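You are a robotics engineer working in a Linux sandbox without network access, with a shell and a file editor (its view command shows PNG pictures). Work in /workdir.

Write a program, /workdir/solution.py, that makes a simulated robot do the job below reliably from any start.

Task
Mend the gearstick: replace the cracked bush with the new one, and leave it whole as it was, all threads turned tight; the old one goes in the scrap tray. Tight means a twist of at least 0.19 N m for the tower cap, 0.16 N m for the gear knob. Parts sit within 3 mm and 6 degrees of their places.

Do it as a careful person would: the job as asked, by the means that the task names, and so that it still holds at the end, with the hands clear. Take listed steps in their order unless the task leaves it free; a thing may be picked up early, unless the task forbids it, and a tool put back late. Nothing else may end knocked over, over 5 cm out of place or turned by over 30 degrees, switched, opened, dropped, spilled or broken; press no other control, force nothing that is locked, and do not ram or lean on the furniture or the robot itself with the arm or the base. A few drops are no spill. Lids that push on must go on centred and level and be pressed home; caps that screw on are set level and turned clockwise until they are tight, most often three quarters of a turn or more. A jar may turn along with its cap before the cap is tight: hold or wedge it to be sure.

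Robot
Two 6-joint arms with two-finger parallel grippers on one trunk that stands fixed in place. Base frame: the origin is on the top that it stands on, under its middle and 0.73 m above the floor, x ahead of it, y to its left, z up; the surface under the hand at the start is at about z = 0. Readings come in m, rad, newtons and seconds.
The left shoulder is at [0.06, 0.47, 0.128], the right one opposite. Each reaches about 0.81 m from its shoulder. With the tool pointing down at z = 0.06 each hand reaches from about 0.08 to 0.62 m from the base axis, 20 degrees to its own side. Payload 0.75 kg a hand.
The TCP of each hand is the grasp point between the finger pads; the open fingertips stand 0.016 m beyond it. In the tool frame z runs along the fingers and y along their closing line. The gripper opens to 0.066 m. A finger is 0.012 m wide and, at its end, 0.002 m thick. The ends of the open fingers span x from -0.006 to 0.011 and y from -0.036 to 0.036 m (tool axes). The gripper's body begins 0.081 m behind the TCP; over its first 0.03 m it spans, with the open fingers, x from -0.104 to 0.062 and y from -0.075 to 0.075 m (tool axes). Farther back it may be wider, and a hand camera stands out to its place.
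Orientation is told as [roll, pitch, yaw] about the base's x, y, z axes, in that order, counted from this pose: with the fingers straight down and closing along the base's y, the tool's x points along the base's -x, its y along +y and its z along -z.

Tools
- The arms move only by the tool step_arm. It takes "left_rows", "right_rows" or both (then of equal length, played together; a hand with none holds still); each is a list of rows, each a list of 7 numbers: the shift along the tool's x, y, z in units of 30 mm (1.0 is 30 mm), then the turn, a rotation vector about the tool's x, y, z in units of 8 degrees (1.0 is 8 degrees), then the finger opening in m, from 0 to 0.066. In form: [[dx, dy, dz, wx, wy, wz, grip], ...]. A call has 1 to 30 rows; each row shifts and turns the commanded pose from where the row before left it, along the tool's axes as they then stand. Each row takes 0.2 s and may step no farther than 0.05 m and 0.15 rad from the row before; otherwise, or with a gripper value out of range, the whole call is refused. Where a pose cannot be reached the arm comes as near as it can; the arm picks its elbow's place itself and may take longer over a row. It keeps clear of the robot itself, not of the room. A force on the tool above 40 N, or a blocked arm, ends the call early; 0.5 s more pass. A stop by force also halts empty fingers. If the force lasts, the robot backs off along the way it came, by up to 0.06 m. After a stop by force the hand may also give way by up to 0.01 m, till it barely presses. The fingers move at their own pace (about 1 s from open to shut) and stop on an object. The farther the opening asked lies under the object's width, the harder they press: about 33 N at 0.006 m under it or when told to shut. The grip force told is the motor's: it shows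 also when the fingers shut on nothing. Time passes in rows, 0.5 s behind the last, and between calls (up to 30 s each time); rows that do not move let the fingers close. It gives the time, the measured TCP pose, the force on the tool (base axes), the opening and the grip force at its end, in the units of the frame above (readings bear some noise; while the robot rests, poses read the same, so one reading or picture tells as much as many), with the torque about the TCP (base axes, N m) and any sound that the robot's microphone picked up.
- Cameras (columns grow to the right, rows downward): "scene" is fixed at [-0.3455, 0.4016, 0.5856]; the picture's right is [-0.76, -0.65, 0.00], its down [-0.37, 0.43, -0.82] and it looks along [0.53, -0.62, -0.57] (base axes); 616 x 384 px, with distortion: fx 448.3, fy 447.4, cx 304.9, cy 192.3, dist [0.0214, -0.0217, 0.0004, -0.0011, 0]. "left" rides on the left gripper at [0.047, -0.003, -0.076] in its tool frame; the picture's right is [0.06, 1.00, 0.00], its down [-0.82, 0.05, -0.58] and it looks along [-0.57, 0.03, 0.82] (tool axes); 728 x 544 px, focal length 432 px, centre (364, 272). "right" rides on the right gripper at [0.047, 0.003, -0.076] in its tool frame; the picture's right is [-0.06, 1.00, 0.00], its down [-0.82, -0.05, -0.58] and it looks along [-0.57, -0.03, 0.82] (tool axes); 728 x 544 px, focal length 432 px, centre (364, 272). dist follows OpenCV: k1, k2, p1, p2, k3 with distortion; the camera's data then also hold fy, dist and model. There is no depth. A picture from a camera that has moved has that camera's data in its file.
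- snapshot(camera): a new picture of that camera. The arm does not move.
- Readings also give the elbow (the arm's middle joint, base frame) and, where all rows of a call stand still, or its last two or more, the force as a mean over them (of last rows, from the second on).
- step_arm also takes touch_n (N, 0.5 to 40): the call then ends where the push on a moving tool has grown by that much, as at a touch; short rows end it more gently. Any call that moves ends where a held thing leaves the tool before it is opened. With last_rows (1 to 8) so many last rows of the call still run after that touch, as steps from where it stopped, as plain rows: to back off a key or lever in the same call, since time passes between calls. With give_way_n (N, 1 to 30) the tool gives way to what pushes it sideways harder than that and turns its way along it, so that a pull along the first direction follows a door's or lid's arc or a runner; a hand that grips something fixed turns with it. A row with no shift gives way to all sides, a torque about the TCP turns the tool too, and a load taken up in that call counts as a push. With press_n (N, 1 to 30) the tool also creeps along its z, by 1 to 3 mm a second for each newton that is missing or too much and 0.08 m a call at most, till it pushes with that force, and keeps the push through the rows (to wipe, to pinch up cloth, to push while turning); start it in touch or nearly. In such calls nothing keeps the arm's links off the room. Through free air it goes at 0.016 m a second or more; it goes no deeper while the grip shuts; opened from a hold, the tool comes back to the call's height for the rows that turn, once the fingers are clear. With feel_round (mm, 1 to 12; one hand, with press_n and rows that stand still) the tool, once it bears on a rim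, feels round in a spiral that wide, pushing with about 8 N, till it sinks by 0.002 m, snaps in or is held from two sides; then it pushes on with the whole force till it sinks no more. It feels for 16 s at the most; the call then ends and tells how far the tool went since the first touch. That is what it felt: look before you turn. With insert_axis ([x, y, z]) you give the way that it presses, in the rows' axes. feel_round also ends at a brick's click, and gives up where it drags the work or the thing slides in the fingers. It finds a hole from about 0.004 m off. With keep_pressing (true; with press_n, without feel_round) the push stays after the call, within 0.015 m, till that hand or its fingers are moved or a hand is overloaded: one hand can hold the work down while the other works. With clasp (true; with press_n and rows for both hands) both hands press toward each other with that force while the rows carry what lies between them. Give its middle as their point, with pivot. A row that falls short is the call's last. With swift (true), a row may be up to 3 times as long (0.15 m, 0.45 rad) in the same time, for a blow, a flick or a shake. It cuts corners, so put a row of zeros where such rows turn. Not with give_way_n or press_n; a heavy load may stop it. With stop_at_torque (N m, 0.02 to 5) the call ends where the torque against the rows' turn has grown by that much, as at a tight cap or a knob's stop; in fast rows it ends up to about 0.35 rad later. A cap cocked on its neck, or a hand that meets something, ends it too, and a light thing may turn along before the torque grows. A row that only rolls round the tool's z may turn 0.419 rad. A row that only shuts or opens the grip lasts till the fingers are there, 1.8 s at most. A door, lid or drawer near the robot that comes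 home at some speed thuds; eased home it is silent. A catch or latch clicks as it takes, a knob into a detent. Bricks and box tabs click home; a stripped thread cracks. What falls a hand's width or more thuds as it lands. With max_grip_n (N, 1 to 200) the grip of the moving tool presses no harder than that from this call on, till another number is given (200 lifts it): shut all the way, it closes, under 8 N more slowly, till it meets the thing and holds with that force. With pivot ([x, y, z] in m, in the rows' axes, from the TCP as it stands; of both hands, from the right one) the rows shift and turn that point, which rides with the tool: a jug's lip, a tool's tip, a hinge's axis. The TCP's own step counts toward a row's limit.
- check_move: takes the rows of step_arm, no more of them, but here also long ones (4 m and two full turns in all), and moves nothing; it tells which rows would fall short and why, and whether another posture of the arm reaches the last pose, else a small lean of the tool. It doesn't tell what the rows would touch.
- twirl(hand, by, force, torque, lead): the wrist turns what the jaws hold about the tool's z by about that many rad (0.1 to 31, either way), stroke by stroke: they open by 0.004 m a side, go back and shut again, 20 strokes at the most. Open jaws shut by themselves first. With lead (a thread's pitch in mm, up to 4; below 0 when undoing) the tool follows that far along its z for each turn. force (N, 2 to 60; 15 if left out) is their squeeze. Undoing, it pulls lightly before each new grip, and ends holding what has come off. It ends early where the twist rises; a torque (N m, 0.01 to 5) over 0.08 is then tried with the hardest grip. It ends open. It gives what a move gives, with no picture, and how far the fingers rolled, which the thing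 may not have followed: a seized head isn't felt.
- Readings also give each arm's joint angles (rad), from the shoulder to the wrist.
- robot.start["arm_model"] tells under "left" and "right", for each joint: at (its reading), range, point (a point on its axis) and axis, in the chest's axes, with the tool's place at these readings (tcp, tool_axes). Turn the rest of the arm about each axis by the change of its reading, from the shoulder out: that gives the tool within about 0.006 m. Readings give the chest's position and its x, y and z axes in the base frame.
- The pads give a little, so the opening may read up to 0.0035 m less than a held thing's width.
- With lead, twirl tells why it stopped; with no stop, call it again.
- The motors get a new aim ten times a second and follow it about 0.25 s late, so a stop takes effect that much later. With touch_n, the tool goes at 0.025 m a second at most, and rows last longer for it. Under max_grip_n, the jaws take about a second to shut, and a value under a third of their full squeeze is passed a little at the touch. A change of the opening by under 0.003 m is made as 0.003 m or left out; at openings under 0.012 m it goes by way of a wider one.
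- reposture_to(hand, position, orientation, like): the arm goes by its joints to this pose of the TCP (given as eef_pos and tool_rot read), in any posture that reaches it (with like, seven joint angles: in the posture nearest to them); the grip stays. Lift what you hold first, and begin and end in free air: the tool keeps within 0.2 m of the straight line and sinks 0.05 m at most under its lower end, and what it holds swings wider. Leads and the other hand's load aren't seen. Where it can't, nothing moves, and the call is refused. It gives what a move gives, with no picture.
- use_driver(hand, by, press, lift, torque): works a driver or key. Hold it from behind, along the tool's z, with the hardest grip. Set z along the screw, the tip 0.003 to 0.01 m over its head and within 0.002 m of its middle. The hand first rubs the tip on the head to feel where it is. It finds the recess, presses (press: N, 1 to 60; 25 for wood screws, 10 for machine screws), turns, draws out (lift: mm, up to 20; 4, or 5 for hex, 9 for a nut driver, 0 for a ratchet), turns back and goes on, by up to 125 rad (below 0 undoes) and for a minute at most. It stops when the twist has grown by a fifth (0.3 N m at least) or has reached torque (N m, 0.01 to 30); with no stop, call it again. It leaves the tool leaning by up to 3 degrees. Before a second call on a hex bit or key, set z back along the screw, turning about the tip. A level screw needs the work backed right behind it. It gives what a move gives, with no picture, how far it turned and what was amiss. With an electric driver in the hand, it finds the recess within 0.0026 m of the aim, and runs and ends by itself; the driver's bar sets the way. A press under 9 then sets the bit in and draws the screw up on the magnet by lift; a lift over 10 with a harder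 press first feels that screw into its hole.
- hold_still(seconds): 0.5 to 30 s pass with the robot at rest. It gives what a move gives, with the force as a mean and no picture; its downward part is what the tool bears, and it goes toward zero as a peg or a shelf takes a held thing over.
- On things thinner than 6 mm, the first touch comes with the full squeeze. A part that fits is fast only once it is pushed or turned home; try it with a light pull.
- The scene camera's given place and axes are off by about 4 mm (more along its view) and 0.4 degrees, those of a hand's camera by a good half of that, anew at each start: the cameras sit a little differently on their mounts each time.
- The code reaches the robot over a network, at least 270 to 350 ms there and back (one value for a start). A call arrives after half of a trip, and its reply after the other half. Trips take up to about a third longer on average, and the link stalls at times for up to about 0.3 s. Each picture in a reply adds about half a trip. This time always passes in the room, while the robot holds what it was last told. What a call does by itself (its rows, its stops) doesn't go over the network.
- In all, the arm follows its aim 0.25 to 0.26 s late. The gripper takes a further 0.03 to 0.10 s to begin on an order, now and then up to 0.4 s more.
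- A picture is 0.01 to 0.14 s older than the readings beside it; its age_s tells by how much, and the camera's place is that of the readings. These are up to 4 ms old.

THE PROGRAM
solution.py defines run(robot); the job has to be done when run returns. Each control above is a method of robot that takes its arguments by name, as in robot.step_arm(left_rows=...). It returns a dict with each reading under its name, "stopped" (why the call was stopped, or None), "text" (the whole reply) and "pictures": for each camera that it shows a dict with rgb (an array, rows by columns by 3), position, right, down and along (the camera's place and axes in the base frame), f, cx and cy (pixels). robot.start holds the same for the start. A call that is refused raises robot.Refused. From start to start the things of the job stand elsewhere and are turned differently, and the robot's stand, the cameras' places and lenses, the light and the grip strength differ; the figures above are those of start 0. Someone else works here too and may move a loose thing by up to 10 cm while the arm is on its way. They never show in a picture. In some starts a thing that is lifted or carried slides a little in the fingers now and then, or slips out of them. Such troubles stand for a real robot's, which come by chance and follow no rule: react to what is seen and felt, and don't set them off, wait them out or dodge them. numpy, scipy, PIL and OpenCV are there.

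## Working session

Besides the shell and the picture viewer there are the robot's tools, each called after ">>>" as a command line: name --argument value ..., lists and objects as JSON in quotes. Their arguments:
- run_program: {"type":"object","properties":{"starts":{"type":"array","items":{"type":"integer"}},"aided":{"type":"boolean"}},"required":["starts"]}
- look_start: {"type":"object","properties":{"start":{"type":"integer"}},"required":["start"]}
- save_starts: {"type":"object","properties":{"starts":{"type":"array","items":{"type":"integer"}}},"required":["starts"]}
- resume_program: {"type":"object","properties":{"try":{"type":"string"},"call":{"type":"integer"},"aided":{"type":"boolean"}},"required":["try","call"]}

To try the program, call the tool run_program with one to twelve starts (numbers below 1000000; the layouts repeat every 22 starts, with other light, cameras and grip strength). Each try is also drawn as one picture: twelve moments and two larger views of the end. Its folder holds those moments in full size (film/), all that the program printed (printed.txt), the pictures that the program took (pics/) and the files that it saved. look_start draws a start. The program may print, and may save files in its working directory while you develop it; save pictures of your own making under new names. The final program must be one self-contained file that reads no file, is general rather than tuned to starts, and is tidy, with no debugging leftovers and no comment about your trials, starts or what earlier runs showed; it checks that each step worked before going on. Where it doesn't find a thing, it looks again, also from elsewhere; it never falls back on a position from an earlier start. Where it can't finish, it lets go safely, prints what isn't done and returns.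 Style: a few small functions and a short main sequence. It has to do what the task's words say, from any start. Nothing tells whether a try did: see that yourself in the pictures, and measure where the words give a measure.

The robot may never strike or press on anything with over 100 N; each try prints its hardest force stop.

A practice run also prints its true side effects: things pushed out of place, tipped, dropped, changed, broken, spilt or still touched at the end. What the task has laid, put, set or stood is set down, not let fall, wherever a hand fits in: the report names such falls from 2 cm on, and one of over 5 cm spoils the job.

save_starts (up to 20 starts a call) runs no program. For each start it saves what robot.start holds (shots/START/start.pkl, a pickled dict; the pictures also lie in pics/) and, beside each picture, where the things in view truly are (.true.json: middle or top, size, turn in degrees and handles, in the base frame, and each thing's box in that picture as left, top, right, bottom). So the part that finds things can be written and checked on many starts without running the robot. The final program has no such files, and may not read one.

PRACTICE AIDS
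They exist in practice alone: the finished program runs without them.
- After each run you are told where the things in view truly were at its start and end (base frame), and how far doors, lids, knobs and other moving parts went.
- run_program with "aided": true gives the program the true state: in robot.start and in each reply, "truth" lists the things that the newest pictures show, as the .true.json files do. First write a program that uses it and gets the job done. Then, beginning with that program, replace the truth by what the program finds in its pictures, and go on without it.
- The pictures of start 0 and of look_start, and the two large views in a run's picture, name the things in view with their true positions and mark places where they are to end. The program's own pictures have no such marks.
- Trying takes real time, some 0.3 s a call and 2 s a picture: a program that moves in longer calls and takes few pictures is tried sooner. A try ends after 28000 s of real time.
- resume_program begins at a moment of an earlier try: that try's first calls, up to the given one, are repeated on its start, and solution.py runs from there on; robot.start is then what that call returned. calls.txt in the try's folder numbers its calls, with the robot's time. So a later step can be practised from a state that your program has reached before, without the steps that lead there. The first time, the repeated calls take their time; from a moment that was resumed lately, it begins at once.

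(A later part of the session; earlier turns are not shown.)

```bash
cd /workdir; sed -n 720,1100p dev/sol.py; cat dev/mk; cat dev/dbg.py; cat dev/S dev/R dev/L
```

```text
def holds_squarely(hand):
    """Whether the load sits well enough to go on the lever; a threaded one has to run true with the wrist."""
    part, (x, _, z) = hand.load, hand.hold[:3, 3]
    tilt, off = (0.06, 0.003) if part.pitch else (0.15, 0.006)
    return -hand.hold[2, 2] > np.cos(tilt) and abs(x) < off and abs(z - part.grip) < 0.005


# ---------------------------------------------------------------- parts on the table

YAWS = np.radians(np.arange(0, 360, 15))


def snags(T, part, mat):
    """Whether a fingertip at this pose would come down low on anything but the bare mat."""
    tips = apply(T, np.vstack(fingers(min(part.width + 0.03, OPEN), FINGER[1:4])))
    cells = np.clip((tips[:, :2] - TABLE[0, 0]) / CELL + 0.5, 0, np.subtract(mat.shape, 1)).astype(int)
    return np.any((tips[:, 2] < 0.012) & (mat[tuple(cells.T)] < 0.006))


def grasps(part, place, mat=None):
    """Tool poses that close across a part or on its ends, each after its merit: best is down the part's axis."""
    axis = place[:3, 2] if abs(place[2, 2]) < 0.99 else Z * np.sign(place[2, 2])
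    leans = {0, 0.3, MAX_LEAN, min(np.arccos(axis[2]), MAX_LEAN)}
    middle, options = apply(place, Z * part.bulk), []
    for yaw, lean in product(YAWS + heading(axis), leans | {-lean for lean in leans}):
        R = pointing_down(yaw, lean)
        aligned, end_on = -R[:, 2] @ axis, abs(R[:, 1] @ axis)
        if not 0.08 < end_on < 0.97:
            off_table = (lowest(part, place) + 0.021 - middle[2]) / np.cos(lean)
            T = pose(R, middle - R[:, 2] * (part.grip - part.bulk if aligned > 0.97 else max(0.007, off_table)))
            options.append((aligned - 0.2 * end_on - (mat is not None and snags(T, part, mat)), T))
    return options


def approach(hand, part, middle):
    """Go to just before a loose part, looking till two views agree on how it lies; returns its pose."""
    hand.travel(hand.choose(part, grasps(part, pose(p=middle))) @ pose(p=-Z * 0.07), 0.004)
    view = hand.look()
    place, mat = find_part(view, part, hand.gear), room_in(view.from_above(MAT, 0))
    for _ in range(4):
        if place is None or lowest(part, place) < -0.007:
            break
        hand.travel(hand.choose(part, grasps(part, place, mat)) @ pose(p=-Z * 0.045), 0.004)
        view = hand.look()
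        before, (place, _) = place, make_out(view, part, view.project(apply(place, Z * part.bulk)))
        if place is not None and place[:3, 2] @ before[:3, 2] > 0.98 and norm((place - before)[:3, 3]) < 0.012:
            return place
    raise Mishap(f'the {part.name} is not as it was seen')


def pick_up(hand, part, middle):
    hand.release(part.width + 0.03)
    place = approach(hand, part, middle)
    target = min((T for _, T in grasps(part, place)), key=lambda T: norm(hand.error(T)[3:]))
    if norm(hand.error(target)[3:]) > 0.3:
        raise Mishap(f'the {part.name} lies otherwise than it seemed')
    hand.go(target @ pose(p=-Z * 0.012), 0.002)
    hand.go(target)
    hand.grasp(part, place, part.squeeze)
    hand.parked.pop(part, None)
    hand.go(moved(hand.tool, Z * 0.04), 0.006)
    check_hold(hand)


def placings(hand, spot):
    """Tool poses that put the load on the spot, each after its merit.

    Best is upright, next lying with its top away from the lever; it should not have far to topple.
    """
    lean, away = np.clip(tilt_of(hand.hold), -MAX_LEAN, MAX_LEAN), spot - hand.gear[:3, 3]
    options = []
    for yaw, share in product(YAWS, (1, 0.7, 0)):
        R = pointing_down(yaw, share * lean)
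        place = pose(R) @ hand.hold
        tilt = np.arccos(np.clip(place[2, 2], -1, 1))
        stable = round(tilt / (np.pi / 2)) * np.pi / 2
        merit = np.cos(stable) - 1.5 * abs(tilt - stable) + 0.1 * place[:3, 2] @ away / norm(away)
        options.append((merit, pose(R, spot - place[:3, 3] * (1, 1, 0) - Z * lowest(hand.load, place))))
    return options


def set_down(hand, spot):
    part = hand.load
    target = hand.choose(part, placings(hand, spot))
    hand.travel(moved(target, Z * 0.033), 0.003)
    hand.ease(hand.touch_down(moved(target, -Z * 0.02)))
    hand.release(part.width + 0.018)
    hand.parked[part] = spot
    hand.go(hand.tool @ pose(p=-Z * 0.05), 0.008)
    hand.release()


def find_spot(hand):
    for view in survey(hand):
        hand.spot = free_spot(view, hand)
        if hand.spot is not None:
            return
    raise Mishap('there is no free place on the table')


def park(hand):
    if hand.spot is None:
        find_spot(hand)
    spot, hand.spot = hand.spot, None
    set_down(hand, spot)


def search(hands, part):
    """The hand on whose side a loose part lies, and the part's pose."""
    for hand in hands:
        for view in survey(hand):
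            place = find_part(view, part, hand.gear)
            if place is not None:
                hand.spot = free_spot(view, hand)
                return hand if place[1, 3] * hand.sign > 0 else hand.other, place[:3, 3]
    raise Mishap(f'the {part.name} is not to be seen')


def fetch(hands, part):
    """Pick up a loose part, standing it up first if need be; returns the hand that holds it."""
    for _ in range(4):
        hand, place = search(hands, part)
        pick_up(hand, part, place)
        if holds_squarely(hand):
            return hand
        park(hand)
    raise Mishap(f'the {part.name} does not sit squarely in the fingers')


# ---------------------------------------------------------------- parts on the lever

TIGHT = 0.4             # N m beyond the wrist's own friction: about twice what either thread needs


def grip_on_lever(hand, part, rise, wrist):
    """Take hold of a part that is this far above its seat; returns the torque it takes to roll the empty wrist."""
    foot = hand.gear[:3, 3]
    hand.release(part.width + 0.02)
    hand.roll(hand.wrist_at(hand.tool) - wrist)
    friction = abs(hand.twist)
    target = hand.over(foot, part.seat + rise + part.grip, wrist)
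    if hand.tool[2, 3] > target[2, 3] + 0.02:
        hand.go(at_height(target, CARRY), 0.002)
        hand.go(moved(target, Z * 0.012), 0.002)
    hand.go(target)
    hand.grasp(part, moved(hand.gear, Z * (part.seat + rise)), max(part.squeeze, 15))
    return friction


def comes_off(hand):
    return hand.slide(moved(hand.tool, Z * 0.012))


def unscrew(hand, part, rise):
    for stroke in range(12):
        grip_on_lever(hand, part, rise, -STROKE)
        if stroke == 0 and rise > part.thread / 2 and comes_off(hand):
            return
        hand.roll(-2 * STROKE, part.pitch)
        rise = min(rise + part.pitch * STROKE / np.pi, part.thread)
        if rise > part.thread / 2 and comes_off(hand):
            return
    raise Mishap(f'the {part.name} does not come off its thread')


def lift_off(hand, part):
    """Take the top part off the lever and hold it clear; False if it is not on the lever."""
    rise = height_on_lever(hand, part, True)
    if rise is None:
        return False
    if part.pitch:
        unscrew(hand, part, rise)
    else:
        grip_on_lever(hand, part, rise, 0)
    if not hand.slide(at_height(hand.tool, CARRY), 0.015):
        raise Mishap(f'the {part.name} sticks on the lever')
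    check_hold(hand)
    return True


def lower_onto_lever(hand, part):
    """Bring the load down over the lever till it rests on its seat or its thread."""
    def target(z):
        R = pointing_down(hand.bearing(hand.gear[:3, 3]) + STROKE * bool(part.pitch),
                          0 if part.pitch else tilt_of(hand.hold))
        return pose(R, hand.gear[:3, 3] + Z * z - R @ hand.hold[:3, 3])

    half = -lowest(part, pose())
    hand.travel(target(LEVER_TIP + half + 0.022), 0.003)
    check_hold(hand)
    if not holds_squarely(hand):
        raise Mishap(f'the {part.name} has slid in the fingers')
    if not locate(hand, below(part), step=0.002):
        raise Mishap('the gearstick is no longer where it was')
    hand.go(target(LEVER_TIP + half + 0.01))
    start = part.seat + part.thread
    if part is not KNOB:
        passed = hand.slide(target(LEVER_TIP - half - 0.003), 0.005) and hand.slide(target(start + 0.016), 0.015)
        if not passed:
            raise Mishap(f'the {part.name} does not go over the lever')
    push = hand.touch_down(target(start - 0.014))
    hand.ease(push - 5 * bool(part.pitch))


def start_thread(hand, part):
    """Turn the load onto its thread; it is kept in the hand till a pull shows that it has caught."""
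    for _ in range(3):
        hand.roll(2 * STROKE, part.pitch)
        if not comes_off(hand):
            return
        hand.roll(-2 * STROKE)
        hand.ease(hand.touch_down(moved(hand.tool, -Z * 0.03)) - 5)
    raise Mishap(f'the {part.name} does not catch its thread')


def tighten(hand, part, rise):
    frictions = []
    for _ in range(12):
        frictions.append(grip_on_lever(hand, part, rise, STROKE))
        hand.play([hand.row()], max_grip_n=200)
        for _ in range(28):
            hand.roll(2 * STROKE / 28, part.pitch)
            if hand.twist > np.median(frictions) + TIGHT:
                return
        rise = max(rise - part.pitch * STROKE / np.pi, 0)
    raise Mishap(f'the {part.name} does not come tight')


def back_off(hand):
    hand.release(hand.width + 0.02)
    hand.go(hand.aloft(hand.tool), 0.006)
    hand.release()


# ---------------------------------------------------------------- the job

def take_off(hands, part):
    hand = hands[0]
    find_spot(hand)
    if lift_off(hand, part):
        park(hand)


def put_on(hands, part):
    hand = hands[0]
    rise = height_on_lever(hand, part, False)
    if rise is None:
        hand, rise = fetch(hands, part), part.thread - part.pitch
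        lower_onto_lever(hand, part)
        if part.pitch:
            start_thread(hand, part)
    if part.pitch:
        tighten(hand, part, rise)
    back_off(hand)
    rise = height_on_lever(hands[0], part, True)
    if rise is None or rise > 0.002:
        take_off(hands, part)
        raise Mishap(f'the {part.name} is not on its seat')


def centre_on_tray(hand, spot):
    """Go over the scrap tray from a place near it; returns a place well inside it, or None."""
    for _ in range(4):
        hand.travel(hand.over(spot, 0.26, back=0.012))
        before, (spot, room) = spot, reddest(hand.look())
        if room < 0.008:
            break
        if room > 0.035 and norm(spot - before) < 0.012:
            return spot
    return None


def find_tray(hand):
    for view in survey(hand):
        spot, room = reddest(view)
        spot = centre_on_tray(hand, spot) if room > 0.008 else None
        if spot is not None:
            return spot
    raise Mishap('the scrap tray is not to be seen')


def scrap(hands, part):
    hand = hands[1]
    spot = find_tray(hand)
    if not lift_off(hand, part):
        hand = fetch(hands[::-1], part)
    spot = centre_on_tray(hand, spot)
    spot = find_tray(hand) if spot is None else spot
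    set_down(hand, spot)
    hand.travel(hand.over(spot, 0.16, back=0.02))
    view = hand.look()
    place, _ = make_out(view, part, view.project(spot + Z * 0.014))
    if place is None or view.from_above(RED, 0)[norm(TABLE - place[:2, 3], axis=2) < 0.04].mean() < 0.4:
        raise Mishap(f'the {part.name} is not in the tray')


def let_go(hand):
    """Free the hand without dropping what it holds."""
    hand.read(hand.robot.hold_still(seconds=1))
    loaded = hand.load and hand.width > EMPTY
    if loaded and norm(hand.error(hand.gear)[:2]) < 0.03:
        loaded = hand.slide(at_height(hand.tool, max(hand.tool[2, 3], CARRY)), 0.01)
    if loaded:
        with suppress(Mishap):
            check_hold(hand)
        park(hand)
    else:
        back_off(hand)


def attempt(hands, job, step, *arguments):
    """Do a step, and again after a mishap; True once it has worked."""
    for _ in range(8):
        try:
            for hand in hands:
                if hand.opening < OPEN:
                    let_go(hand)
            step(*arguments)
            return True
        except (Mishap, hands[0].robot.Refused) as mishap:
            print(f'Trouble ({job}): {mishap}')
    return False


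def run(robot):
    parked = {}
    hands = left, right = Hand(robot, 'left', parked), Hand(robot, 'right', parked)
    left.other, right.other = right, left
    steps = [(f'calibrate the {hand.side} hand', calibrate, hand) for hand in (right, left)]
    steps += [(f'take off the {part.name}', take_off, hands, part) for part in (KNOB, GAITER, CAP, SPRING)]
    steps += [('scrap the cracked bush', scrap, hands, OLD_BUSH)]
    steps += [(f'put on the {part.name}', put_on, hands, part) for part in STACK]
    while steps and attempt(hands, *steps[0]):
        steps.pop(0)
    for hand in hands:
        attempt(hands, 'clear the hands', hand.rest)
    print('Not done: ' + ', '.join(step[0] for step in steps) if steps else 'The gearstick is mended.')
#!/bin/bash
cd /workdir; cat dev/sol.py dev/dbg.py > solution.py


# ================= development hooks
import pickle, sys, time, builtins, traceback
np.set_printoptions(precision=1,suppress=True,linewidth=220,floatmode='fixed')
LOG=open('log.txt','w'); ST=dict(t=0,n=0,shot=-1,truth=None,depth=0); SHOTS=[]; FITS=[]
def log(*a): print('%4d %5.0f'%(ST['n'],ST['t']),' '*ST['depth']+str(a[0]),*a[1:],file=LOG,flush=True)
def f3(v): return '['+' '.join('%.1f'%x for x in v)+']'
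def fp(T): return 'None' if T is None else f3(T[:3,3]*1e3)+' ax'+f3(np.degrees(np.arcsin(np.clip(T[:3,2],-1,1))))
def hs(h): return '%s p%s w%.1f Fz%.0f Mz%.2f q7 %.2f'%(h.side[0],f3(h.tool[:3,3]*1e3),h.width*1e3,h.push,h.twist,h.angles[5])
def tr(name):
    for t in ST['truth'] or []:
        if name in t['name'] and 'leaflet' not in t['name'] and 'centre' in t: return 'TRUE %s t%s'%([round(v*1e3) for v in t['centre']],t.get('tilt'))
    return ''
class Proxy:
    def __init__(s,r): s.r=r; s.start=r.start; s.Refused=r.Refused
    def __getattr__(s,k):
        def f(**kw):
            r=getattr(s.r,k)(**kw); ST['n']+=1; ST['t']=r.get('clock',ST['t'])
            if k=='snapshot': ST['shot']+=1; ST['truth']=r.get('truth'); ST['pic']=r['pictures'][kw['camera']]
            if k=='step_arm':
                skip=('stops so far','stopped','clock','left_','right_','chest','left joints allow','right joints allow','the commanded pose now')
                ex=[l for l in r['text'].split('\n') if not l.startswith(skip)]
                if ex or r['stopped']: log('!!',r['stopped'],ex)
            if k=='check_move' and 'short' in r['text']: log('check:',r['text'][:130])
            return r
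        return f
def wrapfn(owner,name,post=None,pre=True):
    fn=getattr(owner,name) if not isinstance(owner,dict) else owner[name]
    def g(*a,**k):
        if pre: log(name,*[x.name for x in a if isinstance(x,Part)],*[x.side for x in a if isinstance(x,Hand)]); ST['depth']+=1
        try: r=fn(*a,**k)
        except Mishap as e:
            if not hasattr(e,'seen'): e.seen=1; log('MISHAP',e)
            raise
        finally: ST['depth']-=pre
        if post:
            m=post(r,*a)
            if m: log(name,m)
        return r
    setattr(owner,name,g) if not isinstance(owner,dict) else owner.update({name:g})
G=globals()
for n in 'calibrate take_off put_on scrap lift_off pick_up set_down lower_onto_lever start_thread tighten let_go find_gearstick'.split(): wrapfn(G,n)
def fitpost(r,v,shapes,guesses,doubt,*a):
    ST['fit']=r; FITS.append(dict(n=ST['pn'] if hasattr(v,'n')==0 else v.n,camera=v.camera.copy(),T=r[0],score=r[1],uv=v.project(v.outline(shapes,r[0])[0]).astype(np.float16),who=sys._getframe(2).f_code.co_name+'<'+sys._getframe(3).f_code.co_name))
wrapfn(View,'fit',fitpost,False)
def lookpost(v,h,*a): v.n=ST['n']; ST['pn']=v.n; SHOTS.append(dict(n=v.n,side=h.side,tool=h.tool,mount=h.mount,mat=h.mat,width=h.width,gear=h.gear,load=h.load and h.load.name,hold=h.hold,truth=ST['truth'],f=(ST['pic']['f'],ST['pic']['cx'],ST['pic']['cy'])))
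wrapfn(Hand,'look',lookpost,False)
sc=lambda:'sc%.2f'%ST['fit'][1]+ST.pop('col','')
def colpost(r,v,p,*a):
    if r[0] is not None:
        A=v.silhouette(p.shape.solids,r[0])>v.hidden; c=max((A&v.mask(p.colour)).sum()/max(A.sum(),1),1e-3); ST['fit']=(r[0],r[1]/c); ST['col']=' c%.2f'%c
        FITS.append(dict(FITS[-1],T=r[0],score=r[1]/c,uv=v.project(v.outline([p.shape],r[0])[0]).astype(np.float16),final=1))
    if r[0] is not None and sys._getframe(3).f_code.co_name=='make_out': ST.setdefault('cand',[]).append(f3(r[0][:2,3]*1e3)+sc())
wrapfn(View,'fit_part',colpost,False)
wrapfn(G,'calibrate_camera',lambda r,h:fp(ST['fit'][0])+sc(),False)
wrapfn(G,'locate',lambda r,h,*a:'%s g%s yaw%.1f skew%s sag%.1f %s'%(sc(),f3(h.gear[:2,3]*1e3),np.degrees(heading(h.gear[:3,0])),f3(np.degrees(rotvec(h.skew))),h.sag*1e3,tr('gearstick')),False)
wrapfn(G,'height_on_lever',lambda r,h,p,e:'%s %s %s %s'%(p.name,r and round(r*1e3,1),sc(),tr(p.name)),False)
wrapfn(G,'check_hold',lambda r,h:'%s tilt%.1f %s %s %s'%(f3(h.hold[:3,3]*1e3),np.degrees(tilt_of(h.hold)),sc(),hs(h),tr(h.load.name)),False)
wrapfn(G,'find_part',lambda r,v,p,*a:'%s %s %s %s'%(p.name,fp(r),tr(p.name),ST.pop('cand','')),False)
wrapfn(G,'find_plate',lambda r,*a:fp(r)[:18],False)
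wrapfn(G,'free_spot',lambda r,*a:None if r is None else f3(r[:2]*1e3),False)
wrapfn(G,'make_out',lambda r,v,p,*a:'%s %s %s %s'%(fp(r[0]),sc(),tr(p.name),ST.pop('cand','') and '') if sys._getframe(2).f_code.co_name in('approach','scrap') else None,False)
wrapfn(Hand,'grasp',lambda r,h,*a:hs(h),False)
STEPS=[]
def nudgepost(r,h,T):
    if sys._getframe(2).f_code.co_name in('slide','touch_down'): STEPS.append('%.1f/%.0f'%(h.tool[2,3]*1e3,h.push)+('(%.0f,%.0f)'%tuple(h.error(T)[:2]*1e3) if norm(h.error(T)[:2])>0.002 else ''))
wrapfn(Hand,'nudge',nudgepost,False)
def slidepost(r,h,T,*a):
    m='%s to %.0f %s | %s'%(r,T[2,3]*1e3,hs(h),' '.join(STEPS)); STEPS.clear(); return m
wrapfn(Hand,'slide',lambda r,h,T,*a:slidepost(r,h,T)[:999 if not r or T[2,3]<0.2 else 42],False)
wrapfn(Hand,'touch_down',lambda r,h,T:slidepost(round(r),h,T),False)
def plainpost(r,v,face,T):
    seen=cv2.erode(v.silhouette([face],T),None,iterations=2)>v.hidden
    return '%.2f'%np.ptp(np.percentile(v.tones[seen,2],(15,85)))
wrapfn(View,'is_plain',plainpost,False)
wrapfn(Hand,'choose',lambda r,h,p,o:'wrist%.0f lean%.0f'%(np.degrees(h.wrist_at(r)),np.degrees(np.arcsin(r[2,0]))),False)
wrapfn(G,'reddest',lambda r,*a:'%s %.0f %s'%(f3(r[0]*1e3),r[1]*1e3,tr('tray')),False)
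TW=[]
def rollpost(r,h,a,*p):
    if 0<a<0.41 and p: TW.append('%.2f'%h.twist); return None
wrapfn(Hand,'roll',rollpost,False)
_rel=Hand.release
def rel(h,*a):
    if TW: log('twists',' '.join(TW),hs(h)); TW.clear()
    return _rel(h,*a)
Hand.release=rel
wrapfn(Hand,'go',lambda r,h,T,tol=0.001:'miss %s'%f3(h.error(T)[:3]*1e3) if norm(h.error(T)[:3])>2*tol else None,False)
_run=run
def run(robot):
    try: _run(Proxy(robot))
    except Exception: log(traceback.format_exc()); raise
    finally: pickle.dump((SHOTS,FITS),open('fits.pkl','wb')); log('end cpu %.0f'%time.process_time())
#!/bin/bash
# summary of the tries of one run
for d in /workdir/runs/$1*; do echo "== $(basename $d) $(tail -1 $d/calls.txt) | $(tail -1 $d/printed.txt | cut -c1-100)"; sed -E 's/  */ /g' $d/log.txt | grep -E "MISHAP|!!|Traceback|Error|$2" | cut -c1-${3:-190}; done
#!/bin/bash
# R run from to : log lines by call number
d=$(ls -d /workdir/runs/$1* | tail -1); awk -v a=$2 -v b=$3 '$1>=a && $1<=b' $d/log.txt | sed -E 's/, /,/g; s/  */ /g; s/^ ?([0-9]+) [0-9]+/\1/; s/ skew\[[^]]*\]//; s/the commanded pose.*//' | grep -vE "${4:-free_spot}" | cut -c1-${5:-200}
#!/bin/bash
d=$(ls -d /workdir/runs/* | tail -1); [ -n "$1" ] && d=$(ls -d /workdir/runs/$1* | tail -1)
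sed -E -e 's/, /,/g; s/  */ /g; s/\[ /[/g; s/ y-90 t0//g; s/new bush \[164,94,16\] y-7 t90; //; s/gaiter \[261,38,19\] y-87 t0; //; s/knob \[259,119,19\] y-141 t0//; s/;? ?cracked bush \[129,-13,64\] y-9. t0//; s/the commanded pose now lies.*got//' $d/log.txt; tail -1 $d/calls.txt
```

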